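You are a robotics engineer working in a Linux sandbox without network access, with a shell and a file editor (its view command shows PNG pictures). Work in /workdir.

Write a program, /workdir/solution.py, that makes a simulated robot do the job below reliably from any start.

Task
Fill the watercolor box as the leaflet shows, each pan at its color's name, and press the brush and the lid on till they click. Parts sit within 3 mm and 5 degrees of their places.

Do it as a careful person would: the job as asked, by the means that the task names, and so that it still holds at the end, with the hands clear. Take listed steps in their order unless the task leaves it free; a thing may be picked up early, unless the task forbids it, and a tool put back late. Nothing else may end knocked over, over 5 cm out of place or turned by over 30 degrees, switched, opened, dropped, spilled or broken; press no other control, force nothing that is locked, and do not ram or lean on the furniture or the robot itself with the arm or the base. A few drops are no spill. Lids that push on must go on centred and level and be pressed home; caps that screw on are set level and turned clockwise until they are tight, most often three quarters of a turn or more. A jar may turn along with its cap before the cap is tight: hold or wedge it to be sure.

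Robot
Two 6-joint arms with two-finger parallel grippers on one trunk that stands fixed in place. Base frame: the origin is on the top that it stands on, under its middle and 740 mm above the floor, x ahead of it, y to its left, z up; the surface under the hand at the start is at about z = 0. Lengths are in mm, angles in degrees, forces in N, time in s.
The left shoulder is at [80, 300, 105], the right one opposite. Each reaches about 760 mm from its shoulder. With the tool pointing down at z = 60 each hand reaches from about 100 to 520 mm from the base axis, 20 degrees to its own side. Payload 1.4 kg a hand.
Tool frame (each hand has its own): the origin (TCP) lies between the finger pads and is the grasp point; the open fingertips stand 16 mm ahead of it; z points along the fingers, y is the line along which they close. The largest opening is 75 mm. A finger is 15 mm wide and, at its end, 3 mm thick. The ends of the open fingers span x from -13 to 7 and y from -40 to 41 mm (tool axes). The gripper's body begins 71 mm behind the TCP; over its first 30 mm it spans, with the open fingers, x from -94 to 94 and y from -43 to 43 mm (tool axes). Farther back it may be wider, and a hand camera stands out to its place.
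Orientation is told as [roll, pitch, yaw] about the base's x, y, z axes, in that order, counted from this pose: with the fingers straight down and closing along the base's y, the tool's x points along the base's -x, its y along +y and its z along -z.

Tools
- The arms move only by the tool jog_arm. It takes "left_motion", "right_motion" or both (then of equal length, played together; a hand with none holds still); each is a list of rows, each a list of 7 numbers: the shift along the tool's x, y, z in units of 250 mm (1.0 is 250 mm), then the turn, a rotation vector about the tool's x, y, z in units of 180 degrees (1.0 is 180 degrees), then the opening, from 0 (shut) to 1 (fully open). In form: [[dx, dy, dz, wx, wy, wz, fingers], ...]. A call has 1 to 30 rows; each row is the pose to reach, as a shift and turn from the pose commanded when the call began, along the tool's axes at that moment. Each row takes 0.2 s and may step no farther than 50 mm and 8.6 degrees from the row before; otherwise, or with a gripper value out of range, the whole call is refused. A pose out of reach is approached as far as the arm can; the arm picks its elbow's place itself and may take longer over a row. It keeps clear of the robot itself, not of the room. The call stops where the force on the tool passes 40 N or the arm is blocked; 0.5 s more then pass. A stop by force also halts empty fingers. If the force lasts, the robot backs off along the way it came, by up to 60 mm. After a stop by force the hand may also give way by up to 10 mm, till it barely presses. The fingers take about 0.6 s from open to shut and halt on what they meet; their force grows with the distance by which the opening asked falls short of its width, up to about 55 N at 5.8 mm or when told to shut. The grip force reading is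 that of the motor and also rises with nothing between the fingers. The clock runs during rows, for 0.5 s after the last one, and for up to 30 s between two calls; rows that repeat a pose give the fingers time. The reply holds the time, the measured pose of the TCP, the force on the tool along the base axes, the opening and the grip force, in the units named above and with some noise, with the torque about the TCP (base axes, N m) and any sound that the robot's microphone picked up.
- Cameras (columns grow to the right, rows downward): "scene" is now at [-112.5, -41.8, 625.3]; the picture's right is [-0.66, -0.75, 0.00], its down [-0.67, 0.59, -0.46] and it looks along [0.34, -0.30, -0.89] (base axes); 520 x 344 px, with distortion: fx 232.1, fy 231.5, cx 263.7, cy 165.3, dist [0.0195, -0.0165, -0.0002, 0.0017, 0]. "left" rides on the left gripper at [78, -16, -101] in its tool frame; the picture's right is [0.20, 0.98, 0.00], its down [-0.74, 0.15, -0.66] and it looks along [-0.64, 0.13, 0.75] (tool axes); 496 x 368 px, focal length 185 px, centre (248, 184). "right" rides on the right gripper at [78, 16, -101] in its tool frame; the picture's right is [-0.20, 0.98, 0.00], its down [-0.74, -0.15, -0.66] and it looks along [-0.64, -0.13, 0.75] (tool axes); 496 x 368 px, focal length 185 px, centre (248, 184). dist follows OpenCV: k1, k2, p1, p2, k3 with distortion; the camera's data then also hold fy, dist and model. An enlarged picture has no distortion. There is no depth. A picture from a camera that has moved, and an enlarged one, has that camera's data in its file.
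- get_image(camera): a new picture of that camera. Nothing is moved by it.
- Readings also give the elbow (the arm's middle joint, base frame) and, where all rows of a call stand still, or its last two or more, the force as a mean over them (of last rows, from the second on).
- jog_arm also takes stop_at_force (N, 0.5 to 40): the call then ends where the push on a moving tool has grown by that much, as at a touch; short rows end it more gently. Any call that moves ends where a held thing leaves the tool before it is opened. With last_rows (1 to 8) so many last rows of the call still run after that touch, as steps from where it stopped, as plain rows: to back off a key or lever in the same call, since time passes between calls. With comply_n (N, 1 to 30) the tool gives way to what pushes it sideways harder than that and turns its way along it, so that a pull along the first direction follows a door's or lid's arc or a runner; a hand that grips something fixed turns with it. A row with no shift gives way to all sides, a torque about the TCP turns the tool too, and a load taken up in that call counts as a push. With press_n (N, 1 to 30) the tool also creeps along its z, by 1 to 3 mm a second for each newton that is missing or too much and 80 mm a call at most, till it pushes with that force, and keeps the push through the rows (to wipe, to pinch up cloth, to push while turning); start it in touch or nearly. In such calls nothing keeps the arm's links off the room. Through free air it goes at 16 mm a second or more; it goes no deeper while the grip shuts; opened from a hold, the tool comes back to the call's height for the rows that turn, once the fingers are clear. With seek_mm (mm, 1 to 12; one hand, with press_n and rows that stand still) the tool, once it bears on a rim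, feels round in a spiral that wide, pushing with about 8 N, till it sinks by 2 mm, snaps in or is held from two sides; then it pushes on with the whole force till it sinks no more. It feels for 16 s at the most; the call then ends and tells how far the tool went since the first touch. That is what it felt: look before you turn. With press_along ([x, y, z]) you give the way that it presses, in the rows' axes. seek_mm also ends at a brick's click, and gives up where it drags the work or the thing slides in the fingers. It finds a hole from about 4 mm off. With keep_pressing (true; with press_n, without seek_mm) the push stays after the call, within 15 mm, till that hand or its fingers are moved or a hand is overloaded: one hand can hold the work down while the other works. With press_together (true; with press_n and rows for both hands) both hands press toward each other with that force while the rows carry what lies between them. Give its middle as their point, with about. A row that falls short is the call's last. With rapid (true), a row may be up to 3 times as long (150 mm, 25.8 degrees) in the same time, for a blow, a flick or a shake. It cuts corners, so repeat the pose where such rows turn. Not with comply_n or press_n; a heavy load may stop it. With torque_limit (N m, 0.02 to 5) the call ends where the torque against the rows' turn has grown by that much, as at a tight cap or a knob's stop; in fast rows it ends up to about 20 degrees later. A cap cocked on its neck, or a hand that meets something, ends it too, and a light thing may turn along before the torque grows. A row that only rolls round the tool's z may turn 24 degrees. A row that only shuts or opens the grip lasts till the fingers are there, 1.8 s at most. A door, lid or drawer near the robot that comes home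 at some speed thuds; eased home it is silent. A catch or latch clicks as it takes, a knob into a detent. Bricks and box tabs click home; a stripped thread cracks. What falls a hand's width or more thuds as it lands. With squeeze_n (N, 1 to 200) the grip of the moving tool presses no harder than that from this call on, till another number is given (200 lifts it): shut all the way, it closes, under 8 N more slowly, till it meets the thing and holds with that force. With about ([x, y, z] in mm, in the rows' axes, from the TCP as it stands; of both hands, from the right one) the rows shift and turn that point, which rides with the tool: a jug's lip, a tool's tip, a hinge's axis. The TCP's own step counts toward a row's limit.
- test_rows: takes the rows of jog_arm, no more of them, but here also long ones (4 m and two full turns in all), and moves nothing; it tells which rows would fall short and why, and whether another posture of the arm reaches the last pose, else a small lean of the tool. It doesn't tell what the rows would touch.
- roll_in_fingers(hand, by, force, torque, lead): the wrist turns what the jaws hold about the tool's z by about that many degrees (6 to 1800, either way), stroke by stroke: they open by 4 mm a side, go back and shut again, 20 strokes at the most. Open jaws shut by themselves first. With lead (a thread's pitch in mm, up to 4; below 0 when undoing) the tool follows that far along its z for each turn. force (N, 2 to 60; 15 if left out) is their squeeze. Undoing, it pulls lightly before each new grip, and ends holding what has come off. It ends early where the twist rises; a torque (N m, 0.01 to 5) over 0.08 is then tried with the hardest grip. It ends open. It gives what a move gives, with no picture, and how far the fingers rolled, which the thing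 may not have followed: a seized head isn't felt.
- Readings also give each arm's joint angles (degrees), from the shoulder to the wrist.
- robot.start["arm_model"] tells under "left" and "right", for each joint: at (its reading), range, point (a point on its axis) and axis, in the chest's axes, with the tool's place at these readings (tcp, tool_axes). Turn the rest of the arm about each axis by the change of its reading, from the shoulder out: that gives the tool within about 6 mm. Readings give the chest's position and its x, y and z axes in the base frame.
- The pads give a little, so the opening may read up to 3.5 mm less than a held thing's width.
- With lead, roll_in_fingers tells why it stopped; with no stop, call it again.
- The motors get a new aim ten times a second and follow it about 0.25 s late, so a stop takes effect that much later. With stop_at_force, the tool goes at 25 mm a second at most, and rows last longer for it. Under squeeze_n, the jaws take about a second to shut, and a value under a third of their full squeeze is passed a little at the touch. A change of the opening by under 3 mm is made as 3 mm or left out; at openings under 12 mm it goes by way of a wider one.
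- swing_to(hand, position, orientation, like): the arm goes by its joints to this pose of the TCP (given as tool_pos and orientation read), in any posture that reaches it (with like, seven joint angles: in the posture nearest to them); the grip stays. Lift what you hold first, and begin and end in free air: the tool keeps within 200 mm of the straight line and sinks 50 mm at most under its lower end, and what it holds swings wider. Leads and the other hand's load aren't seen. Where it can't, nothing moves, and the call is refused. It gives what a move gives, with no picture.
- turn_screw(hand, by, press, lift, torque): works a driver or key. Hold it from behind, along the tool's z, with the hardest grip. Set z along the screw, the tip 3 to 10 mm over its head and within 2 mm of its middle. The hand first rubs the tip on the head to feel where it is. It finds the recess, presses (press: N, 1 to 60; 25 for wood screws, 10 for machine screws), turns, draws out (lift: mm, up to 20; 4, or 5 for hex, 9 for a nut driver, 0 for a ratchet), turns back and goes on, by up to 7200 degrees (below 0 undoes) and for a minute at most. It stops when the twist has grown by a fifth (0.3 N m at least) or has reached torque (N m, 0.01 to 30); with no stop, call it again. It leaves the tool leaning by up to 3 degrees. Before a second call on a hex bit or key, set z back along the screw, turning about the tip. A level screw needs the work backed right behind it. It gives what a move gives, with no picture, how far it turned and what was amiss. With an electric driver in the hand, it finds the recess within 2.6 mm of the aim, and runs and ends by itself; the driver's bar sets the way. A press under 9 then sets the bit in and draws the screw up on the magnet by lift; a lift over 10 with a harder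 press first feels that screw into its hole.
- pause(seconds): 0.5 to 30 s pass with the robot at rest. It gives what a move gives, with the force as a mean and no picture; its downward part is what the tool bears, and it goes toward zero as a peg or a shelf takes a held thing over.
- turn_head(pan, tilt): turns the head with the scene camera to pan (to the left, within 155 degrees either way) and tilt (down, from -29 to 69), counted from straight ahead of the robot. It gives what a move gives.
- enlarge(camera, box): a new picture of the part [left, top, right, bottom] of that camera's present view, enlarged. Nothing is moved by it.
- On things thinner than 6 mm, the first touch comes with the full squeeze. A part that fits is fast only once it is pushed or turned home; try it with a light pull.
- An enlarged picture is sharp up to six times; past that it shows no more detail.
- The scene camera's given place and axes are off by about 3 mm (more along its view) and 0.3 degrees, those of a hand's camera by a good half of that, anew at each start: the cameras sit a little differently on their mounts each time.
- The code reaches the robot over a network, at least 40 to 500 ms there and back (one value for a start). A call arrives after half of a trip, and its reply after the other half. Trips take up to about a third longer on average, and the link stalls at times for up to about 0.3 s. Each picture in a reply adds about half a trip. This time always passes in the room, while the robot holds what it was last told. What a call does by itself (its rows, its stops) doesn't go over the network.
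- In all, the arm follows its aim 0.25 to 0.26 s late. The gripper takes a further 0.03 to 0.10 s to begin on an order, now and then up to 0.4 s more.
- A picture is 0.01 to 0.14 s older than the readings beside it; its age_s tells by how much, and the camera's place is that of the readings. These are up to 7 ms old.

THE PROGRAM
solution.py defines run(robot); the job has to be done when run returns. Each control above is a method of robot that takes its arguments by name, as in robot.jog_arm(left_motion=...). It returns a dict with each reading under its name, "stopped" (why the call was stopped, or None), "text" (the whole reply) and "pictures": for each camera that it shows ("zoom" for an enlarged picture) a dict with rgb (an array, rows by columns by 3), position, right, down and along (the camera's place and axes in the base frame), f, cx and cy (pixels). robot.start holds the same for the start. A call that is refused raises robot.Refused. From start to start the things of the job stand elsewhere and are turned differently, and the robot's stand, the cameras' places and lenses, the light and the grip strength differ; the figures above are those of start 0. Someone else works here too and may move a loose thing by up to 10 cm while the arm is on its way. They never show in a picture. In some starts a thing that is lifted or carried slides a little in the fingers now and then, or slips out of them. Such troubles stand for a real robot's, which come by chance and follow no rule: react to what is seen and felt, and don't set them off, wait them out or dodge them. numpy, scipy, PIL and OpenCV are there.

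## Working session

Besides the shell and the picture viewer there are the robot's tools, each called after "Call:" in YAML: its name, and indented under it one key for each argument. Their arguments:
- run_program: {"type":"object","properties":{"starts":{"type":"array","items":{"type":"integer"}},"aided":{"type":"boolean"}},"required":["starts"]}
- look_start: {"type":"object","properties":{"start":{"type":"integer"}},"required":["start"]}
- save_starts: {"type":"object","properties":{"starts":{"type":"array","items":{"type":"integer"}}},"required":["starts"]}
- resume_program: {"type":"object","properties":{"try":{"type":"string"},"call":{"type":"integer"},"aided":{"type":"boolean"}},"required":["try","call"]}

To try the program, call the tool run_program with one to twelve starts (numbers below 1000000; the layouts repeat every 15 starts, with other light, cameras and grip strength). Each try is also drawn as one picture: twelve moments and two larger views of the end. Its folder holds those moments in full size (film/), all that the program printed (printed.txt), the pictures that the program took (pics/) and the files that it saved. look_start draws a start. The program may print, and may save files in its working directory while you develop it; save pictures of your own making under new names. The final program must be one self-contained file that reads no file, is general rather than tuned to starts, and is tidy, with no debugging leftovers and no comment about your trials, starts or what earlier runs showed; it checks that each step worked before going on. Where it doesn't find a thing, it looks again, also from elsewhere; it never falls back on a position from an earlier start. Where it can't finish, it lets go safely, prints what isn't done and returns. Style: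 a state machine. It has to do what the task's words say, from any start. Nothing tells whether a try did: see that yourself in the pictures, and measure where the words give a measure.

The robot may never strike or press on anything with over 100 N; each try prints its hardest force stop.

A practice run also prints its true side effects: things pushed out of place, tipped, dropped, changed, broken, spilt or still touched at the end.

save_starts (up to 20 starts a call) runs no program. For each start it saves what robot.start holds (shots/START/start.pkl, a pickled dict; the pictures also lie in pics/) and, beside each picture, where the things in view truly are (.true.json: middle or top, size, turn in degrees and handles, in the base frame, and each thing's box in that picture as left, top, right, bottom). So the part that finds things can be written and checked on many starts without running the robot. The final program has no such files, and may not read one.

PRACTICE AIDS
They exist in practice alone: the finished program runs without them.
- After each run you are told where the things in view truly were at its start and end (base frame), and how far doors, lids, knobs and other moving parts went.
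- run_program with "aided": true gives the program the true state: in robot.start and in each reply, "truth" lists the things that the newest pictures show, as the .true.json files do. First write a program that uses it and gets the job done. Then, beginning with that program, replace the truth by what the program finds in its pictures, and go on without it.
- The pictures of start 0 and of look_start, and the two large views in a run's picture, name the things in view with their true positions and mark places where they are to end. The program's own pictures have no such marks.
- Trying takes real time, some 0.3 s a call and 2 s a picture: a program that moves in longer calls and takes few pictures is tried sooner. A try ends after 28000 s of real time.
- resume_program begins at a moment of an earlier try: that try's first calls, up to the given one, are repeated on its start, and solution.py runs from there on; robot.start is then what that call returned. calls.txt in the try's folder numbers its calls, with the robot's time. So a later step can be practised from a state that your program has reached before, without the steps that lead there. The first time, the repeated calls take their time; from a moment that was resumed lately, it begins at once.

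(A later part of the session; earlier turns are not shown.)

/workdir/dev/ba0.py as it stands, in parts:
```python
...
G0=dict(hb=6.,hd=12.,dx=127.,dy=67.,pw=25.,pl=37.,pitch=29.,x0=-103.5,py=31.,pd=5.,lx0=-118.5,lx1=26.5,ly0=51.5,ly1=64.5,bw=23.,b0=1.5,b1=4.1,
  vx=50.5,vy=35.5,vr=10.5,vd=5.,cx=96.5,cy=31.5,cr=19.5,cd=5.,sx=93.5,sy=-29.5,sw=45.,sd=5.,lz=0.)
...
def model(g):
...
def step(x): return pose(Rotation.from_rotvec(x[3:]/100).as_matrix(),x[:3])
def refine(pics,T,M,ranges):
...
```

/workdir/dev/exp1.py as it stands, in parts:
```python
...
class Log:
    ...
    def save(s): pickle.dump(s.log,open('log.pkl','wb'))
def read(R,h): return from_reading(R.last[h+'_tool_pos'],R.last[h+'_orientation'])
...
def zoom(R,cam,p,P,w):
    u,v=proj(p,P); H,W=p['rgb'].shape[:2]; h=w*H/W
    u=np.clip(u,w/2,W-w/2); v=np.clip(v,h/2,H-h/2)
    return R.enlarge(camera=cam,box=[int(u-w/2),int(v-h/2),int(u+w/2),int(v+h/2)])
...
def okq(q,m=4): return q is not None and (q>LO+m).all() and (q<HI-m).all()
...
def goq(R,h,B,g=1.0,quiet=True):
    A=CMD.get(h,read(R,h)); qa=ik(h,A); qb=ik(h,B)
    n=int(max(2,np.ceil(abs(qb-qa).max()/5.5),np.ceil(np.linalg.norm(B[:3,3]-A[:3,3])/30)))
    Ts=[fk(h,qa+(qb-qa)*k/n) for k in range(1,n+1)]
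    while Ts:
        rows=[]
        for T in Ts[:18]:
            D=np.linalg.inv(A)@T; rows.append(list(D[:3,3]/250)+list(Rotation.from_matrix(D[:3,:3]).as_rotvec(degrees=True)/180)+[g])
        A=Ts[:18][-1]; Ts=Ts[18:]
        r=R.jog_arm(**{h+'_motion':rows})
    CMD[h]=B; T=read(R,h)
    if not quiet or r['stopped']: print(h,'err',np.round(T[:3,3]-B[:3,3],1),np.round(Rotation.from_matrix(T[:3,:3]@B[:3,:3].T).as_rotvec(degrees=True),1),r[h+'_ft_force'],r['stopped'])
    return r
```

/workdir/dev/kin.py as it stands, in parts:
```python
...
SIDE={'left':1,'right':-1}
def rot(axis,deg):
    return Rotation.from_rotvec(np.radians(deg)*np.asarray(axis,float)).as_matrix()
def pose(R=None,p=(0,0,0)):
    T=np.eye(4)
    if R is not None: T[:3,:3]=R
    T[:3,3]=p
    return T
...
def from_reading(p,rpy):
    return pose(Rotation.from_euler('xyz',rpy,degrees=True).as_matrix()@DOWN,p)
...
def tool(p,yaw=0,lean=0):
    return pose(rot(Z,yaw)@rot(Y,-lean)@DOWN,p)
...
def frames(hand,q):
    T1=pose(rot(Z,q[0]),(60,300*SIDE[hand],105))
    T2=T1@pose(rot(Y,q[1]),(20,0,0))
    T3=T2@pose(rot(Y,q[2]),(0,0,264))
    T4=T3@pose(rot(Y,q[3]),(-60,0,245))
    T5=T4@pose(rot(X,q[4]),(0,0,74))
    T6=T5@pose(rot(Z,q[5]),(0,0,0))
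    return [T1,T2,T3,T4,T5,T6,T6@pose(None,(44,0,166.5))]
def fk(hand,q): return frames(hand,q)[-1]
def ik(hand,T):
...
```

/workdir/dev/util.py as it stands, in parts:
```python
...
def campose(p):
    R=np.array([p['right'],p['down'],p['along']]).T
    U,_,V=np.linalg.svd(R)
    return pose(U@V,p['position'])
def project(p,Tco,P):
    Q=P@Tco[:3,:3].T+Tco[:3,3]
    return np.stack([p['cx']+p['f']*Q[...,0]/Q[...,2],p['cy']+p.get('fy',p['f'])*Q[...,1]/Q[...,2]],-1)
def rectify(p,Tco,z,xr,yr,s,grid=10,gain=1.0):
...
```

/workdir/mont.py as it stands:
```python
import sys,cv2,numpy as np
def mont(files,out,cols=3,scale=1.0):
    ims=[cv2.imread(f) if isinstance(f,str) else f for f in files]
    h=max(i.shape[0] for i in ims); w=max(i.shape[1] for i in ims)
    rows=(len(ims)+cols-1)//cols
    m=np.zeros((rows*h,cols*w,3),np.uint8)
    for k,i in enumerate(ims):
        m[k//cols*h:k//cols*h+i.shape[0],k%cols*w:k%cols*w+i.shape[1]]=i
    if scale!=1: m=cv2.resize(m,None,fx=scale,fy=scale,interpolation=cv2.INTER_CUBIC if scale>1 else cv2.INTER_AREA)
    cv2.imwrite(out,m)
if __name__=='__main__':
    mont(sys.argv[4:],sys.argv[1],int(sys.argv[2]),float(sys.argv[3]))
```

```bash
cd /workdir/dev; cat > err1.py <<'EOF'
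from ba0 import *
import json
G=dict(G0); G.update(hb=5.,hd=11.5,dx=127,dy=67,pw=25.2,pl=37.2,x0=-102,pd=5.5,lx0=-116.7,lx1=28.6,ly0=52,ly1=64.35,bw=22.8,b0=1.23,b1=3.76,vx=53,vy=35,vr=10.55,vd=5.4,cx=99,cy=31,cr=19.55,cd=5.4,sx=96,sy=-30,sw=45.2,sd=5.4)
M=model(G)
def mount(h):
    s=-SIDE[h]; a=np.array([-78,-16*s,101+0.]); 
    return None
def load(f):
    p=json.load(open(f[:-4]+'.json')); p['rgb']=cv2.imread(f)[:,:,::-1]; return p
def about(c,x): return pose(None,c)@step(x)@pose(None,-c)
if __name__=='__main__':
  out={}
  for run,h,Tw in (('005_start4','right',pose(rot(Z,3),(503,-43,0))),('005_start5','left',pose(rot(Z,-157.6),(211,64,0))),('004_start0','right',pose(rot(Z,-90),(293,-309,0)))):
    d=pickle.load(open('../shots/%s/start.pkl'%run.split('start')[1],'rb'))
    Mt=np.linalg.inv(from_reading(d[h+'_tool_pos'],d[h+'_orientation']))@campose(d['pictures'][h]); print(np.round(Mt,3))
    rs=np.random.RandomState(0); last=None; res=[]
    for f in sorted(glob.glob(f'../runs/{run}/pics/*_{h}.png'))[1:]:
        p=load(f); C0=campose(p); Tt=C0@np.linalg.inv(Mt); best=None
        for k in range(30):
            x=rs.randn(6)*[2,2,2,4,4,4] if last is None or k>8 else last+rs.randn(6)*[1,1,1,1,1,1]*(k>0)
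            T,s,m=refine([p],np.linalg.inv(about(Tt[:3,3],x)@C0)@Tw,M,(8,6,4,3,2,1.5,1))
            if best is None or s>best[1]: best=(T,s,m)
            if s>0.6 and last is not None: break
        T,s,m=best; Tr=Tw@np.linalg.inv(T)@np.linalg.inv(Mt)
        rv=Rotation.from_matrix(Tr[:3,:3]@Tt[:3,:3].T).as_rotvec(); dp=Tr[:3,3]-Tt[:3,3]
        if s>0.5: last=np.r_[dp,rv*100]
        print(f[-13:-9],'%.2f %.2f'%(s,m),np.round(Tt[:3,3],1),np.round(ik(h,Tt)).astype(int),np.round(dp,2),np.round(np.degrees(rv),2))
        res.append((Tt,Tr,s))
    out[run]=(h,res)
  pickle.dump(out,open('err1.pkl','wb'))
EOF
time python3 err1.py
```

```text
[[-2.02000e-01 -7.40000e-01 -6.42000e-01  7.79030e+01]
 [ 9.79000e-01 -1.51000e-01 -1.33000e-01  1.57030e+01]
 [ 1.00000e-03 -6.56000e-01  7.55000e-01 -1.00945e+02]
 [ 0.00000e+00  0.00000e+00  0.00000e+00  1.00000e+00]]
002_ 0.45 0.35 [ 355.2 -242.7   97.4] [  3   2 109  62 -29 -75] [-0.77 -3.07 -2.75] [-1.78 -0.61  2.56]
005_ 0.44 0.34 [ 468.  -189.6  102.9] [ 15  34  64  78 -15 -75] [ 2.35 -2.93 -3.94] [-1.17  0.01  3.42]
007_ 0.36 0.36 [ 458.5 -214.1   92.5] [ 17  36  64  80   0 -59] [ 2.33 -3.5  -2.17] [-1.14  0.78  3.54]
009_ 0.40 0.31 [ 451.1 -219.3   98.1] [ 12  26  78  66 -10 -42] [ 0.5  -3.2  -3.84] [-1.8   0.49  3.62]
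012_ 0.53 0.34 [ 420.5 -110.9  125.1] [ 23  16  87  55 -20 -40] [ 2.44 -3.42 -5.74] [-2.64 -0.81  2.75]
014_ 0.50 0.35 [ 422.3 -104.3   94.5] [ 24  17  93  47 -20 -39] [ 3.08 -4.65 -5.17] [-2.67 -0.81  2.61]
016_ 0.50 0.33 [ 435.2 -160.5  107.9] [ 18  12  97  43 -11 -20] [ 0.58 -5.01 -5.71] [-2.73  0.15  2.95]
019_ 0.32 0.29 [ 411.3 -227.5  101.8] [ 13  29  73  78   0 -15] [ 0.16 -3.65 -0.81] [-0.95  1.15  4.  ]
021_ 0.48 0.36 [ 433.2 -113.7   85. ] [ 25  15  99  37  -6 -11] [ 0.47 -4.23 -5.76] [-3.28 -0.02  2.86]
024_ 0.38 0.27 [ 378.2 -195.6   87.4] [ 19  24  85  72   0 -10] [-0.13 -3.38 -0.21] [-1.37  0.96  3.86]
026_ 0.45 0.34 [ 312.4 -163.5  118.4] [29 13 92 75  0 -7] [ 0.13 -2.53  0.45] [-2.12  0.61  3.27]
028_ 0.23 0.30 [ 316.8 -204.3  109.3] [19 10 97 73  0 11] [-1.89 -1.87 -0.4 ] [-1.91  0.89  3.34]
031_ 0.41 0.37 [ 316.7 -131.6  101.2] [ 37  -8 119  42  13  23] [-1.19 -4.86 -3.92] [-3.78  0.4   2.67]
033_ 0.58 0.37 [409.7 -48.8 113.4] [39 19 87 48 15 28] [ 0.53 -5.56 -5.74] [-3.92  0.38  2.48]
035_ 0.38 0.30 [ 330.7 -104.9   88.1] [31 22 87 71  0 36] [-0.94 -3.03 -1.82] [-2.27  0.6   3.45]
038_ 0.33 0.34 [296.2 -98.  114.9] [35 16 89 75  0 40] [-0.14 -1.91 -2.27] [-2.67  0.38  3.46]
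040_ 0.38 0.44 [ 320.5 -106.    85. ] [ 42   0 115  44  21  43] [ 0.59 -4.33 -5.02] [-4.3   0.52  2.48]
043_ 0.52 0.29 [291.  -27.  116.9] [45 26 75 79  0 48] [ 2.88 -3.56 -6.14] [-2.18 -0.33  3.28]
045_ 0.50 0.31 [376.2 -67.3  93.3] [36 25 80 67 12 54] [-1.09 -3.66 -4.92] [-2.98  0.89  3.35]
047_ 0.53 0.31 [381.9 -31.7 105.5] [40 32 67 74 13 63] [-0.65 -4.43 -4.6 ] [-2.75  0.74  3.3 ]
050_ 0.33 0.39 [309.7 -35.9 106.1] [40 24 80 77  0 66] [ 1.75 -2.5  -6.36] [-3.16  0.17  3.33]
052_ 0.41 0.35 [321.6 -24.6 106.3] [47 23 80 72 14 71] [ 0.41 -4.16 -5.18] [-2.98  0.59  3.42]
[[ 2.03000e-01 -7.39000e-01 -6.42000e-01  7.65300e+01]
 [ 9.79000e-01  1.53000e-01  1.33000e-01 -1.65620e+01]
 [-1.00000e-03 -6.56000e-01  7.55000e-01 -1.00918e+02]
 [ 0.00000e+00  0.00000e+00  0.00000e+00  1.00000e+00]]
/004 0.53 0.23 [165.3 136.3 109.8] [-52  -8 116  73   0 -24] [ 9.   13.42 -3.08] [ 3.21  1.72 -0.93]
/006 0.58 0.27 [232.2 113.5 105. ] [-52 -21 128  45 -13 -23] [ 7.95 13.47 -9.16] [ 3.99  1.94 -0.52]
/008 0.43 0.28 [164.  169.4  91.9] [-51 -13 124  69   0   1] [ 8.44 12.11 -3.36] [ 3.13  1.57 -1.12]
/010 0.42 0.30 [139.4 201.2 102.5] [-52 -23 128  75   0   3] [ 8.18 12.18 -3.7 ] [ 2.95  1.53 -1.22]
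/013 0.38 0.27 [165.6 235.3 101.1] [-35 -23 128  75   0  11] [ 4.48  9.46 -5.12] [ 2.06  2.28 -1.13]
/015 0.40 0.35 [169.6 262.  108.6] [-34 -29 130  79   0  41] [ 2.67  6.57 -6.74] [ 1.93  2.09 -0.9 ]
/018 0.52 0.32 [191.9 208.8 112.5] [-22 -39 134  65  23  48] [ 0.52  5.91 -9.85] [ 1.84  2.44 -0.63]
/020 0.59 0.28 [217.7 104.9 116.6] [-59   1 106  73   0  50] [ 7.44 10.6  -3.28] [ 3.76  1.13 -0.98]
/022 0.41 0.29 [168.6 247.9 106.2] [-25 -37 133  76  12  55] [ 1.69  7.09 -7.69] [ 1.83  2.49 -0.93]
/025 0.55 0.29 [249.8 131.5  84. ] [-32 -12 125  53  27  60] [ 2.37  8.62 -7.22] [ 2.67  2.05 -0.42]
/027 0.50 0.23 [291.4 216.8 126.9] [-30  -7 110  76   0  90] [-0.1   6.71 -3.97] [ 2.11  2.45 -0.97]
/029 0.63 0.24 [291.9  83.8 103.7] [-43  11  97  75  15  97] [ 2.7   8.93 -4.54] [ 2.82  1.83 -1.1 ]
/032 0.53 0.30 [323.   91.8  84.2] [-46  12 100  68   0  99] [ 3.54 10.45 -5.34] [ 3.04  2.13 -0.82]
/034 0.62 0.19 [294.1 118.5 119.9] [-46   2 104  75   0 110] [ 1.78 10.11 -5.65] [ 2.91  1.92 -1.03]
/038 0.50 0.29 [211.9  95.5  65.1] [-54   7 110  62   0   6] [ 9.71 12.38 -2.85] [ 3.37  1.47 -0.86]
/040 0.50 0.27 [211.7  95.2  64.3] [-54   8 110  62   0   6] [10.03 12.34 -2.69] [ 3.33  1.48 -0.84]
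/042 0.50 0.27 [212.9  94.8  62.9] [-54   8 110  62   0   6] [ 9.28 12.12 -2.64] [ 3.35  1.47 -0.97]
/044 0.50 0.27 [212.8  94.8  63. ] [-54   8 110  62   0   6] [ 9.36 12.03 -2.74] [ 3.36  1.48 -0.97]
/047 0.50 0.28 [212.1  94.9  63. ] [-54   8 111  62   0   6] [ 9.67 12.33 -2.82] [ 3.33  1.5  -0.84]
/049 0.50 0.27 [211.7  95.2  62.5] [-54   8 111  62   0   6] [10.   12.16 -3.06] [ 3.36  1.48 -0.89]
/051 0.50 0.28 [212.2  94.   63.3] [-54   8 110  62   0   6] [ 9.94 12.47 -2.98] [ 3.31  1.46 -0.86]
/053 0.50 0.28 [211.9  94.3  64. ] [-54   8 110  62   0   6] [ 9.95 12.53 -2.94] [ 3.3   1.45 -0.85]
/055 0.50 0.28 [211.8  94.3  64.1] [-54   8 110  62   0   6] [10.05 12.5  -2.9 ] [ 3.33  1.46 -0.87]
/058 0.50 0.27 [210.9  95.3  63.1] [-54   7 111  62   0   6] [10.03 12.51 -3.05] [ 3.34  1.48 -0.86]
/060 0.50 0.28 [211.6  95.7  63. ] [-54   7 111  62   0   6] [ 9.44 12.04 -2.93] [ 3.33  1.49 -1.01]
/062 0.49 0.29 [211.8  94.8  63.9] [-54   7 111  62   0   6] [ 9.86 12.07 -2.89] [ 3.29  1.46 -0.9 ]
/064 0.50 0.27 [211.8  94.8  63.9] [-54   7 111  62   0   6] [ 9.86 12.03 -2.88] [ 3.3   1.45 -0.91]
/066 0.50 0.28 [211.8  94.7  63.9] [-54   7 111  62   0   6] [ 9.89 12.08 -2.84] [ 3.32  1.45 -0.91]
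/069 0.50 0.29 [211.8  94.7  63.9] [-54   7 111  62   0   6] [ 9.89 12.06 -2.84] [ 3.32  1.45 -0.91]
/071 0.47 0.28 [212.   94.6  63.9] [-54   7 111  62   0   6] [ 9.86 12.14 -3.03] [ 3.24  1.52 -0.93]
/073 0.47 0.27 [212.1  94.4  63.6] [-54   7 111  62   0   6] [ 9.89 12.09 -2.92] [ 3.3   1.53 -0.94]
/075 0.50 0.29 [212.2  94.4  63.8] [-54   7 111  62   0   6] [ 9.68 12.09 -2.92] [ 3.37  1.47 -0.9 ]
[[  -0.203   -0.739   -0.642   78.132]
 [   0.979   -0.154   -0.133   16.401]
 [  -0.      -0.656    0.755 -100.482]
 [   0.       0.       0.       1.   ]]
016_ 0.58 0.26 [ 330.4 -259.9  100. ] [ 7 10 99 71  0  7] [-0.25 -0.33  0.24] [1.67 1.5  2.58]
025_ 0.55 0.30 [ 330.4 -260.1   49.6] [  7  12 109  59   0   7] [-0.   -0.82  0.54] [1.94 1.71 2.49]
035_ 0.58 0.33 [ 330.8 -370.    50. ] [-13  13 107  60   0 -13] [1.05 1.84 0.01] [2.55 0.76 2.51]
044_ 0.62 0.20 [ 288.7 -370.2   59.4] [-27  -1 121  60   0  63] [1.   7.57 1.64] [ 2.58 -0.07  2.57]
053_ 0.57 0.28 [ 289.4 -260.    60.1] [ -1  -7 126  61   0  89] [-0.95  3.07  0.81] [2.08 1.18 2.24]
063_ 0.53 0.23 [ 290.3 -259.3   60.5] [ 20  -4 123  61   0 -70] [ 1.83 -1.07 -2.12] [1.42 1.95 2.33]
073_ 0.46 0.35 [ 289.6 -378.8   60. ] [ -9  -7 126  61   0 -99] [ 2.77  3.19 -2.56] [2.52 1.   2.46]
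082_ 0.42 0.36 [ 269.9 -260.3   44.8] [  9   0 123  57   0   9] [-0.58 -0.88  0.41] [1.91 1.37 2.26]
real	1m44.647s
user	1m41.977s
sys	0m0.340s
```

```bash
cd /workdir/dev; cat > err2.py <<'EOF'
from ba0 import *
np.set_printoptions(suppress=True,linewidth=200)
D=pickle.load(open('err1.pkl','rb'))
def torques(h,q):
    F=frames(h,q); ax=[F[0][:3,2],F[1][:3,1],F[2][:3,1],F[3][:3,1],F[4][:3,0],F[5][:3,2]]
    com=[(1.2,F[1]@[0,0,132,1],1),(1.0,F[2]@[-55,0,125,1],2),(0.45,F[3]@[0,0,55,1],3),(0.4,F[4]@[0,0,10,1],4),(0.6,F[5]@[8,0,80,1],5)]
    return np.array([sum(np.cross((c[:3]-F[j][:3,3])/1000,[0,0,-9.81*m])@ax[j] for m,c,l in com if l>=j) for j in range(6)])
for run,(h,res) in D.items():
    res=[r for r in res if r[2]>0.3]
    if 'start5' in run: res=res[:16]
    Q=[ik(h,r[0]) for r in res]; TQ=[torques(h,q) for q in Q]
    for name,w in (('offsets',[0,0,0]),('+flex',[1,0,0]),('+mount',[1,1,0]),('+gain',[1,1,1])):
        def f(x,pr=1):
            o=[]
            for (Tt,Tr,s),q,tq in zip(res,Q,TQ):
                T=step(np.r_[x[6:8],0,0,0,x[8]])@fk(h,q+x[:6]+w[0]*x[9:15]*tq+w[2]*x[21:27]*(q-np.mean(Q,0))/100)@step(w[1]*x[15:21])
                o.append(np.r_[T[:3,3]-Tr[:3,3],Rotation.from_matrix(T[:3,:3]@Tr[:3,:3].T).as_rotvec(degrees=True)*3])
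            o=np.array(o)
            return np.r_[o.ravel(),x[:6]*0.05,x[6:9]*[.1,.1,.5],x[9:15]*0.2,x[15:21]*[.25,.25,.25,1,1,1],x[21:]*0.2] if pr else o
        x=least_squares(f,np.zeros(27)).x; o=f(x,0)
        print(run,name,'rms',np.round(o.std(0)/[1,1,1,3,3,3],2),'off',np.round(x[:6],2),'tray',np.round(x[6:9],1),'flex',np.round(x[9:15],2),'mount',np.round(x[15:21],1),np.round(x[21:],1) if w[2] else '')
EOF
python3 err2.py
```

```text
005_start4 offsets rms [1.01 1.01 1.36 0.41 0.2  0.24] off [-0.48  0.87 -0.34  1.01  1.34 -4.07] tray [-1.2  5.9 -0. ] flex [0. 0. 0. 0. 0. 0.] mount [0. 0. 0. 0. 0. 0.] 
005_start4 +flex rms [0.9  0.75 1.3  0.43 0.13 0.25] off [-0.43  1.27 -2.6   1.08  1.33 -4.08] tray [-1.8  5.6 -0.1] flex [ 0.   -0.02  0.38  0.11  0.88  0.08] mount [0. 0. 0. 0. 0. 0.] 
005_start4 +mount rms [0.78 0.68 1.28 0.31 0.16 0.26] off [-0.53  0.67  0.3   1.24  1.23 -3.97] tray [1.1 5.9 0.3] flex [-0.    0.01 -0.11  0.66  1.9   0.1 ] mount [ 1.3  0.5  0.1  0.2 -0.7 -0. ] 
005_start4 +gain rms [0.7  0.72 1.27 0.28 0.15 0.23] off [-0.4   1.54 -1.07  1.71  1.2  -3.96] tray [-0.3  4.7  0.1] flex [ 0.   -0.04 -0.03  0.25  4.26  0.04] mount [ 1.6  0.6  0.8  0.2 -0.7 -0. ] [-0.7  0.8  0.7 -0.5  1.5  0.1]
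005_start5 offsets rms [1.88 0.99 0.98 0.29 0.19 0.13] off [ 0.96 -0.6   1.9   2.13 -0.73  1.16] tray [10.8 -2.9 -1.4] flex [0. 0. 0. 0. 0. 0.] mount [0. 0. 0. 0. 0. 0.] 
005_start5 +flex rms [1.79 0.99 0.67 0.22 0.12 0.12] off [ 0.93 -1.52  5.56  2.2  -0.71  1.  ] tray [12.4 -3.9 -1.6] flex [ 0.    0.1  -0.66  1.52  1.32  0.03] mount [0. 0. 0. 0. 0. 0.] 
005_start5 +mount rms [0.65 0.85 0.73 0.26 0.11 0.12] off [ 1.04 -1.08  2.19  2.58 -0.71  1.26] tray [10.5 -1.7 -1.3] flex [-0.    0.07 -0.13  1.14  1.96  0.02] mount [-2.4  0.6  2.3  0.1  0.1 -0. ] 
005_start5 +gain rms [0.52 0.59 0.55 0.22 0.09 0.15] off [ 0.95 -2.79  4.06  2.08 -0.59  1.07] tray [12.1 -1.2 -1.5] flex [ 0.    0.46 -0.35  1.51  0.56  0.01] mount [-3.3  0.2 -0.3 -0.1  0.2 -0. ] [ 0.7 -3.1  1.8  2.1 -0.4  0. ]
004_start0 offsets rms [0.34 0.68 0.44 0.16 0.14 0.12] off [-0.99 -0.71  0.94  1.1  -2.1  -2.99] tray [ 7.  -1.5  0.8] flex [0. 0. 0. 0. 0. 0.] mount [0. 0. 0. 0. 0. 0.] 
004_start0 +flex rms [0.31 0.52 0.19 0.18 0.13 0.12] off [-1.01 -1.24  0.71  1.09 -2.1  -2.99] tray [ 7.3 -1.6  0.8] flex [-0.    0.08  0.07  0.13 -2.12  0.02] mount [0. 0. 0. 0. 0. 0.] 
004_start0 +mount rms [0.23 0.42 0.17 0.17 0.1  0.13] off [-1.06 -1.05  0.16  1.16 -2.07 -3.05] tray [ 7.1 -1.3  0.8] flex [ 0.    0.08  0.15  0.78 -1.2   0.02] mount [ 0.6  0.1 -0.  -0.1 -0.2 -0. ] 
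004_start0 +gain rms [0.2  0.42 0.19 0.17 0.1  0.11] off [-1.03 -0.9  -0.91  1.18 -2.07 -3.07] tray [ 6.2 -1.1  0.7] flex [-0.    0.09  0.32  0.21 -0.67  0.01] mount [ 0.7  0.2  0.1 -0.1 -0.1 -0. ] [-0.5 -0.2  0.3  0.1  0.5  0.1]
```

```bash
cd /workdir/dev; cat > err3.py <<'EOF'
from ba0 import *
np.set_printoptions(suppress=True,linewidth=200)
D=pickle.load(open('err1.pkl','rb'))
exec(open('err2.py').read().split('for run')[0].split("'rb'))")[1])
def fk2(h,q,e):
    T=pose(None,(60,300*SIDE[h],105))@step(e[0])@pose(rot(Z,q[0]))@step(e[1])@pose(rot(Y,q[1]),(20,0,0))@step(e[2])@pose(rot(Y,q[2]),(0,0,264))@step(e[3])@pose(rot(Y,q[3]),(-60,0,245))@step(e[4])@pose(rot(X,q[4]),(0,0,74))@step(e[5])@pose(rot(Z,q[5]))@pose(None,(44,0,166.5))@step(e[6])
    return T
for run,(h,res) in D.items():
    Q=[ik(h,r[0]) for r in res]; S=[np.sign(Q[i]-Q[i-1]) if i else np.zeros(6) for i in range(len(Q))]
    keep=[i for i,r in enumerate(res) if r[2]>0.34 and not('start5' in run and i>14)]
    TQ=[torques(h,q) for q in Q]
    for name,w in (('base',[0,0,0,0]),('+flex',[1,0,0,0]),('+back',[1,1,0,0]),('+geo',[1,1,1,0]),('+cart',[1,1,0,1])):
        def f(x,pr=1):
            o=[]; e=x[18:60].reshape(7,6).copy(); e[1:6]*=w[2]
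            for i in keep:
                T=fk2(h,Q[i]+x[:6]+w[0]*x[6:12]*TQ[i]+w[1]*x[12:18]*S[i],e); Tr=res[i][1]
                T[:3,3]+=w[3]*x[60:69].reshape(3,3)@(T[:3,3]-res[keep[0]][0][:3,3])/100
                o.append(np.r_[T[:3,3]-Tr[:3,3],Rotation.from_matrix(T[:3,:3]@Tr[:3,:3].T).as_rotvec(degrees=True)*3])
            o=np.array(o)
            return np.r_[o.ravel(),x[:6]*0.05,x[6:12]*0.5,x[12:18]*.5,x[18:24]*[.03,.03,.03,.2,.2,.5],x[24:54]*.2,x[54:60]*[.2,.2,.2,1,1,1],x[60:]*.2] if pr else o
        x=least_squares(f,np.zeros(69)).x; o=f(x,0)
        print(run,name,'rms',np.round(o.std(0)/[1,1,1,3,3,3],2),'off',np.round(x[:6],1),'base',np.round(x[18:24],1),'flex',np.round(x[6:12],2),'back',np.round(x[12:18],2),'mount',np.round(x[54:60],1))
        if w[2]: print(np.round(x[24:54].reshape(5,6),1).tolist())
        if w[3]: print(np.round(x[60:],1))
EOF
python3 err3.py
```

```text
005_start4 base rms [0.7  0.64 0.83 0.24 0.19 0.2 ] off [-0.4  1.6  0.4  0.5  0.8 -3.9] base [ 1.6  4.8 -0.2 -0.1 -2.  -0. ] flex [ 0. -0.  0.  0.  0. -0.] back [-0. -0. -0.  0. -0.  0.] mount [ 1.1  0.5 -1.9 -0.1  0.1 -0. ]
005_start4 +flex rms [0.72 0.63 0.73 0.21 0.12 0.22] off [-0.4  2.  -1.4  0.6  0.8 -3.9] base [ 1.2  4.7  1.5  0.4 -3.  -0. ] flex [0.   0.03 0.33 0.1  1.79 0.  ] back [-0.  0. -0. -0. -0.  0.] mount [ 1.1  0.4  0.6 -0.1  0.2 -0. ]
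005_start4 +back rms [0.71 0.58 0.72 0.21 0.11 0.19] off [-0.4  2.3 -1.9  0.4  0.7 -3.9] base [-0.1  4.1  2.1  0.4 -3.1 -0. ] flex [0.   0.02 0.39 0.01 1.9  0.  ] back [-0.07 -0.04  0.01  0.01  0.01 -0.02] mount [ 0.7  0.3  0.3 -0.1  0.2 -0. ]
005_start4 +geo rms [0.56 0.61 0.67 0.19 0.1  0.15] off [-1.5  2.3 -2.7  1.5  0.1 -3.9] base [-0.3  6.3 -5.5  0.3 -2.9 -0. ] flex [-0.   -0.    0.32  0.14  1.78  0.  ] back [-0.07 -0.03  0.02  0.03  0.01 -0.01] mount [ 0.8 -0.1 -0.2 -0.2  0.1 -0. ]
[[0.4, -0.7, -0.1, 0.1, 0.1, -0.1], [0.1, -0.7, 3.2, -1.2, 0.1, 0.8], [0.4, -0.7, -1.7, -1.0, -0.1, -0.2], [0.6, -0.7, 0.9, 0.5, 0.1, 0.5], [0.6, 0.3, -0.2, 0.0, 0.1, -0.1]]
005_start4 +cart rms [0.61 0.54 0.69 0.2  0.09 0.19] off [-0.1  2.  -0.3  1.2  0.8 -3.6] base [ 0.9  2.8 -2.5  0.8 -3.1 -0. ] flex [0.   0.01 0.01 0.45 1.89 0.01] back [-0.07 -0.05 -0.    0.01  0.02 -0.01] mount [ 0.2 -0.2 -0.8  0.1  0.3 -0. ]
[ 0.8  1.  -0.3 -0.8  0.6 -0.1 -0.9 -0.9  0.4]
005_start5 base rms [0.41 0.61 0.77 0.24 0.21 0.14] off [ 0.2 -0.2 -0.1  4.2 -0.5  1.2] base [ 14.2  -1.3 -11.8  -0.4  -1.    0. ] flex [ 0.  0. -0. -0. -0.  0.] back [-0. -0.  0.  0. -0. -0.] mount [-2.8  0.7 -2.2  0.   0.1 -0. ]
005_start5 +flex rms [0.4  0.71 0.65 0.13 0.12 0.13] off [ 0.1 -0.5  1.   4.2 -0.6  1.1] base [ 15.8  -2.3 -10.1  -1.2  -1.4   0. ] flex [ 0.    0.11 -0.16  0.78  1.63  0.  ] back [-0.  0.  0.  0. -0.  0.] mount [-2.5  0.5 -0.3  0.   0.4 -0. ]
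005_start5 +back rms [0.42 0.69 0.62 0.14 0.12 0.12] off [ 0.1 -0.6  1.   4.2 -0.6  1. ] base [15.8 -2.3 -9.9 -1.2 -1.3  0. ] flex [-0.    0.12 -0.16  0.76  1.41  0.  ] back [-0.   -0.03  0.02 -0.   -0.03  0.05] mount [-2.5  0.5 -0.3 -0.   0.4 -0. ]
005_start5 +geo rms [0.33 0.47 0.48 0.1  0.08 0.11] off [-0.1 -1.7  1.4  3.4 -0.4  0.5] base [12.3 -2.1 -2.1 -0.3 -1.1 -0. ] flex [0.   0.17 0.06 1.07 0.88 0.  ] back [-0.02 -0.01  0.04  0.08 -0.05 -0.01] mount [-2.5  0.7  0.3 -0.2  0.3 -0. ]
[[1.8, 0.7, -0.1, 0.3, -0.1, -0.0], [-0.0, 0.7, 0.9, 0.1, -0.1, 0.5], [-0.5, 0.7, 1.9, 0.1, 0.0, -1.2], [-1.2, 0.7, 2.8, -0.5, 0.1, 1.2], [-1.2, 0.9, 0.3, -0.0, -0.2, 0.0]]
005_start5 +cart rms [0.26 0.49 0.53 0.12 0.11 0.11] off [ 0.1 -0.7  0.8  2.9 -0.7  1. ] base [15.  -2.4 -3.9 -1.3 -1.1  0. ] flex [0.   0.18 0.12 0.69 1.16 0.  ] back [-0.03 -0.07 -0.   -0.01 -0.04  0.05] mount [-3.1  0.  -0.4 -0.1  0.4  0. ]
[ 0.7 -0.1 -2.3 -0.2  1.3 -1.5  0.6 -0.7  1.7]
004_start0 base rms [0.26 0.42 0.21 0.1  0.12 0.12] off [-0.7  0.3  0.9  0.8 -2.2 -3.1] base [ 8.7 -0.6  1.3 -0.2 -1.2 -0. ] flex [ 0. -0.  0. -0. -0.  0.] back [ 0. -0. -0. -0. -0. -0.] mount [ 0.7  0.2  0.2 -0.1 -0.1 -0. ]
004_start0 +flex rms [0.24 0.42 0.08 0.09 0.08 0.12] off [-0.7 -0.3  0.   1.2 -2.2 -3.1] base [ 9.3 -0.6 -0.4 -0.3 -1.2 -0. ] flex [-0.    0.08  0.16  0.23 -0.17  0.  ] back [-0. -0. -0.  0.  0. -0.] mount [ 0.6  0.2 -0.1 -0.1 -0.2 -0. ]
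004_start0 +back rms [0.26 0.38 0.14 0.09 0.08 0.09] off [-0.6 -0.1  0.6  1.2 -2.2 -3.1] base [ 8.4 -0.9 -0.4 -0.4 -1.1 -0. ] flex [ 0.    0.06 -0.    0.06 -0.02  0.  ] back [-0.07  0.    0.03  0.04 -0.02  0.02] mount [ 0.8  0.3 -0.1 -0.1 -0.2 -0. ]
004_start0 +geo rms [0.14 0.33 0.1  0.05 0.07 0.06] off [-0.7 -0.5  1.   1.2 -2.8 -2.7] base [ 8.1 -0.2 -2.5 -0.4 -1.1 -0. ] flex [-0.    0.1  -0.08  0.08 -0.06  0.  ] back [-0.07 -0.03  0.01  0.01 -0.02  0.  ] mount [ 0.9  0.2  0.1 -0.1 -0.2 -0. ]
[[0.3, -0.7, -0.1, -0.2, -0.0, -0.0], [-0.0, -0.7, 1.5, -0.8, -0.0, -0.2], [-0.0, -0.7, 0.1, -0.9, 0.0, 0.1], [-0.3, -0.7, 0.1, 0.4, 0.0, -0.2], [-0.3, -0.7, 0.1, -0.1, 0.4, -0.1]]
004_start0 +cart rms [0.1  0.35 0.12 0.08 0.06 0.09] off [-0.5 -0.3  0.3  1.5 -2.2 -3. ] base [ 9.1 -1.  -1.7 -0.3 -1.2 -0. ] flex [-0.    0.09  0.03 -0.    0.02  0.  ] back [-0.08  0.02  0.03  0.02 -0.03  0.03] mount [ 0.8  0.1  0.1 -0.1 -0.2 -0. ]
[ 1.2  0.4 -0.3  0.3  0.4  0.3  0.4  0.  -0.4]
```

```bash
cd /workdir/dev; sed -i 's|np.ceil(abs(qb-qa).max()/5.5)|np.ceil(max(abs(qb-qa).max()/5,Rotation.from_matrix(A[:3,:3].T@B[:3,:3]).magnitude()*57.3/5))|' exp1.py; cat >> exp1.py <<'EOF'
def tiles(R,cam='scene',W=520,H=344,n=3,k=2.5):
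    w,h=W/k,H/k
    return [R.enlarge(camera=cam,box=[int(x),int(y),int(x+w),int(y+h)])['pictures']['zoom'] for y in np.linspace(0,H-h,n) for x in np.linspace(0,W-w,n)]
EOF
cat kin.py exp1.py > ../solution.py; cat >> ../solution.py <<'EOF'
def run(robot):
    R=Log(robot)
    tr=[t for t in robot.start['truth'] if 'tray' in t['name']][0]; c=np.array(tr['centre']); far=c[0]>400
    if far:
        R.turn_head(pan=25,tilt=48); p=R.get_image(camera='scene')['pictures']['scene']
        zoom(R,'scene',p,(520,250,120),200)
        R.turn_head(pan=80,tilt=48); p=R.get_image(camera='scene')['pictures']['scene']
        zoom(R,'scene',p,(450,250,120),200)
        R.save(); return
    h='right'
    goq(R,h,tool((230,-440,100),-40))
    for g in (1.0,0.48,0.0):
        R.jog_arm(right_motion=[[0,0,0,0,0,0,g]]); R.enlarge(camera=h,box=[165,130,331,253])
    R.turn_head(pan=0,tilt=50); p=R.get_image(camera='scene')['pictures']['scene']
    P=np.array([250,-20,300.]); v=P-p['position']; v/=np.linalg.norm(v)
    z=np.array([0.3,1,0.]); z-=v*(z@v); z/=np.linalg.norm(z)
    for y in (v,np.cross(z,v),-v,-np.cross(z,v)):
        T=pose(np.array([np.cross(y,z),y,z]).T,P)
        if okq(ik('right',T),2):
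            goq(R,'right',T,g=0.48,quiet=False); zoom(R,'scene',p,P-z*90,200);zoom(R,'scene',p,P-z*15,60)
    R.save()
EOF
```

```text
(no output)
```

Call:
run_program:
  starts: [5,7]
  aided: true

```text
start 5: the program ran to its end; ended at 21 s after 17 calls; force stops 0; side effects: none; picture: runs/006_start5/film.png
truly, at the start (base frame, mm): watercolor tray middle [211.0, 64.0, 14.0], turned -158.0 degrees; yellow paint pan middle [339.0, 223.0, 7.0], turned -7.0 degrees; orange paint pan middle [218.0, 371.0, 7.0], turned 156.0 degrees; red paint pan middle [308.0, 387.0, 7.0], turned 105.0 degrees; pink paint pan middle [261.0, 457.0, 7.0], turned 29.0 degrees; blue paint pan middle [316.0, 323.0, 7.0], turned -86.0 degrees; teal paint pan middle [423.0, 301.0, 7.0], turned 67.0 degrees; green paint pan middle [270.0, 261.0, 7.0], turned -51.0 degrees; brown paint pan middle [127.0, 225.0, 7.0], turned -71.0 degrees; black paint pan middle [413.0, 368.0, 7.0], turned -86.0 degrees; amber vial middle [468.0, 375.0, 15.0], turned 102.0 degrees; steel water cup middle [377.0, 487.0, 14.0], turned 119.0 degrees; square mixing dish middle [437.0, 168.0, 9.0], turned -157.0 degrees; travel brush middle [449.0, 35.0, 17.0], turned -92.0 degrees; clear lid middle [255.0, -251.0, 30.0], turned 86.0 degrees; wine can middle [510.0, -475.0, 48.0], turned 90.0 degrees
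truly, at the end (base frame, mm): watercolor tray middle [211.0, 64.0, 14.0], turned -158.0 degrees; yellow paint pan middle [339.0, 223.0, 7.0], turned -7.0 degrees; orange paint pan middle [218.0, 371.0, 7.0], turned 156.0 degrees; red paint pan middle [308.0, 387.0, 7.0], turned 105.0 degrees; pink paint pan middle [261.0, 457.0, 7.0], turned 29.0 degrees; blue paint pan middle [316.0, 323.0, 7.0], turned -86.0 degrees; teal paint pan middle [423.0, 301.0, 7.0], turned 67.0 degrees; green paint pan middle [270.0, 261.0, 7.0], turned -51.0 degrees; brown paint pan middle [127.0, 225.0, 7.0], turned -71.0 degrees; black paint pan middle [413.0, 368.0, 7.0], turned -86.0 degrees; amber vial middle [468.0, 375.0, 15.0], turned 102.0 degrees; steel water cup middle [377.0, 487.0, 14.0], turned 119.0 degrees; square mixing dish middle [437.0, 168.0, 9.0], turned -157.0 degrees; travel brush middle [449.0, 35.0, 17.0], turned -92.0 degrees; clear lid middle [255.0, -251.0, 30.0], turned 86.0 degrees; brown shore block middle [388.0, 709.0, 7.0], turned 98.0 degrees
right err [ 1.  -2.1 -3.4] [-0.1  0.5 -0.1] [2.1, -0.5, 0.9] None
right err [ 1.5  0.5 -0.2] [-0.2  0.  -0.1] [0.6, 0.4, 0.3] None

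start 7: the program ran to its end; ended at 6 s after 6 calls; force stops 0; side effects: none; picture: runs/006_start7/film.png
truly, at the start (base frame, mm): watercolor tray middle [523.0, -121.0, 14.0], turned 143.0 degrees; yellow paint pan middle [376.0, 64.0, 7.0], turned 63.0 degrees; orange paint pan middle [234.0, -151.0, 7.0], turned -157.0 degrees; red paint pan middle [167.0, 48.0, 7.0], turned -19.0 degrees; pink paint pan middle [103.0, -20.0, 7.0], turned -11.0 degrees; purple paint pan middle [179.0, -262.0, 7.0], turned -75.0 degrees; blue paint pan middle [347.0, 121.0, 7.0], turned 167.0 degrees; teal paint pan middle [219.0, 57.0, 7.0], turned -28.0 degrees; green paint pan middle [313.0, 46.0, 7.0], turned -6.0 degrees; brown paint pan middle [341.0, -29.0, 7.0], turned 95.0 degrees; black paint pan middle [208.0, -20.0, 7.0], turned -34.0 degrees; amber vial middle [273.0, -14.0, 15.0], turned -178.0 degrees; steel water cup middle [464.0, 87.0, 14.0], turned 91.0 degrees; square mixing dish middle [267.0, 239.0, 9.0], turned -10.0 degrees; travel brush middle [576.0, 102.0, 17.0], turned -30.0 degrees; clear lid middle [776.0, 21.0, 30.0], turned 86.0 degrees
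truly, at the end (base frame, mm): watercolor tray middle [523.0, -121.0, 14.0], turned 143.0 degrees; yellow paint pan middle [376.0, 64.0, 7.0], turned 63.0 degrees; red paint pan middle [167.0, 48.0, 7.0], turned -19.0 degrees; blue paint pan middle [347.0, 121.0, 7.0], turned 167.0 degrees; teal paint pan middle [219.0, 57.0, 7.0], turned -28.0 degrees; green paint pan middle [313.0, 46.0, 7.0], turned -6.0 degrees; steel water cup middle [464.0, 87.0, 14.0], turned 91.0 degrees; square mixing dish middle [267.0, 239.0, 9.0], turned -10.0 degrees; travel brush middle [576.0, 102.0, 17.0], turned -30.0 degrees; clear lid middle [776.0, 21.0, 30.0], turned 86.0 degrees; leaflet middle [542.0, 281.0, 133.0], turned 1.0 degrees; teal sea block middle [-70.0, 305.0, 11.0], turned -105.0 degrees; brush rest middle [576.0, 102.0, 8.0], turned -30.0 degrees; purple ray block middle [-70.0, 191.0, 7.0], turned -60.0 degrees
```

```bash
cd /workdir; python3 mont.py pics/a.png 3 1.1 runs/006_start5/pics/*zoom.png runs/006_start7/pics/*zoom.png
```

```text
(no output)
```

View /workdir/pics/a.png

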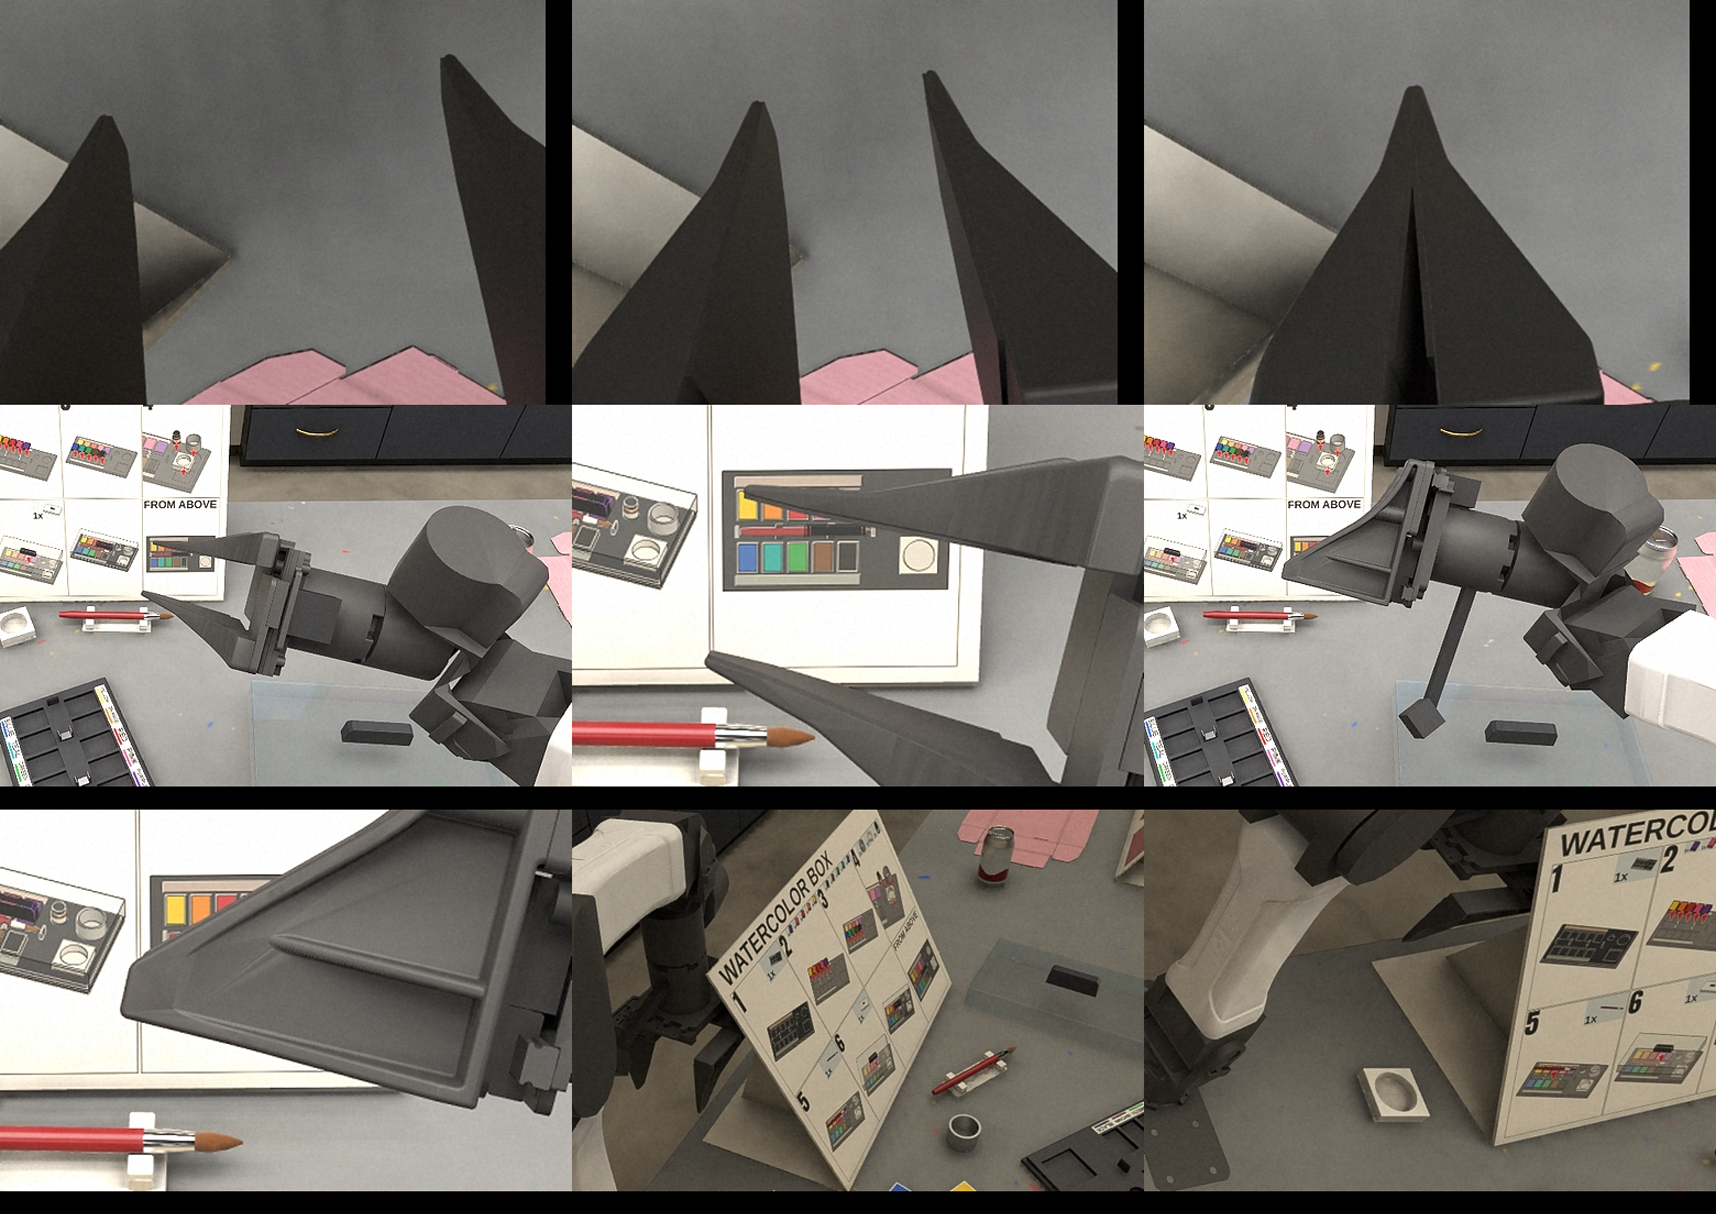

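```bash
cd /workdir/dev; cat > t.py <<'EOF'
from ba0 import *
L=pickle.load(open('../runs/006_start5/log.pkl','rb'))
Z_=[(i,l[2]['pictures']['zoom']) for i,l in enumerate(L) if l[0]=='enlarge']
def rd(i):
    while 'right_tool_pos' not in L[i][2]: i-=1
    r=L[i][2]; return from_reading(r['right_tool_pos'],r['right_orientation']),r['right_width']
ims=[]
XZ=pose(np.array([[1,0,0],[0,0,1],[0,-1,0.]]).T@np.diag([1,-1,-1]))  # plane axes: x=tool x, y=-tool z
for k,sg in ((0,-1),(1,-1),(0,1)):
    i,p=Z_[k]; T,w=rd(i); print(w)
    ims.append(rectify(p,np.linalg.inv(campose(p))@T@pose(None,(0,sg*w/2,0))@XZ,0,(-40,20),(-25,35),8,grid=5,gain=2))
i,p=Z_[6]; T,w=rd(i); c=np.linalg.inv(T)@np.r_[p['position'],1]; print(c)
a=rectify(p,np.linalg.inv(campose(p))@T@pose(None,(0,np.sign(c[1])*20,0))@XZ,0,(-90,30),(-30,90),4,grid=10,gain=1.3)
i,p=Z_[5]; T,w=rd(i)
b=rectify(p,np.linalg.inv(campose(p))@T@XZ,0,(-160,120),(-30,280),1.55,grid=20,gain=1.3)
i,p=Z_[4]; T,w=rd(i); YZ=pose(np.array([[0,1,0],[0,0,-1],[-1,0,0.]]).T)
c=rectify(p,np.linalg.inv(campose(p))@T@YZ,0,(-60,60),(-30,90),4,grid=10,gain=1.3)
mont(ims+[a,b,c],'../pics/a.png',3)
o=pickle.load(open('../runs/003_start5/out.pkl','rb')); p=o[1]['pictures']['zoom']; C=campose(p)
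def ray(u,v): return C[:3,:3]@[(u/1.1-p['cx'])/p['f'],(v/1.1-p['cy'])/p['f'],1]
g=lambda u,v:C[:3,3]+ray(u,v)*(-C[2,3]/ray(u,v)[2])
A,B=g(74,323),g(433,329); e=(B-A)/np.linalg.norm(B-A); print(A,B,np.linalg.norm(B-A))
for P,uv in ((A,(52,55)),(B,(447,58))):
    r=ray(*uv); t=((P-C[:3,3])@e)/(r@e); print(C[:3,3]+r*t-P)
def f(x):
    T=pose(rot(Z,x[2]),(x[0],x[1],0)); P=np.array([[-210,0,0],[210,0,0],[-210,x[3],x[4]],[210,x[3],x[4]]])
    return (project(p,np.linalg.inv(C)@T,P)*1.1-[[74,323],[433,329],[52,55],[447,58]]).ravel()
s=least_squares(f,[500,50,-90,140,260]); print(s.x,s.fun)
EOF
python3 t.py
```

```text
75.0
36.1
75.0
[  0.73749265 478.20967859  -2.06383383   1.        ]
[484.72308313 308.20913432   0.        ] [ 490.24310368 -108.86585469    0.        ] 417.1115163671022
[146.77213372   1.94254083 260.46849789]
[153.49624949   2.03153503 258.37343401]
[487.94798169  99.99552788 -89.05364501 153.14444252 257.54332213] [-1.55258182  0.11671614  0.8883839  -0.74053545  0.17948999 -0.34786081
  0.41970155  0.35336249]
```

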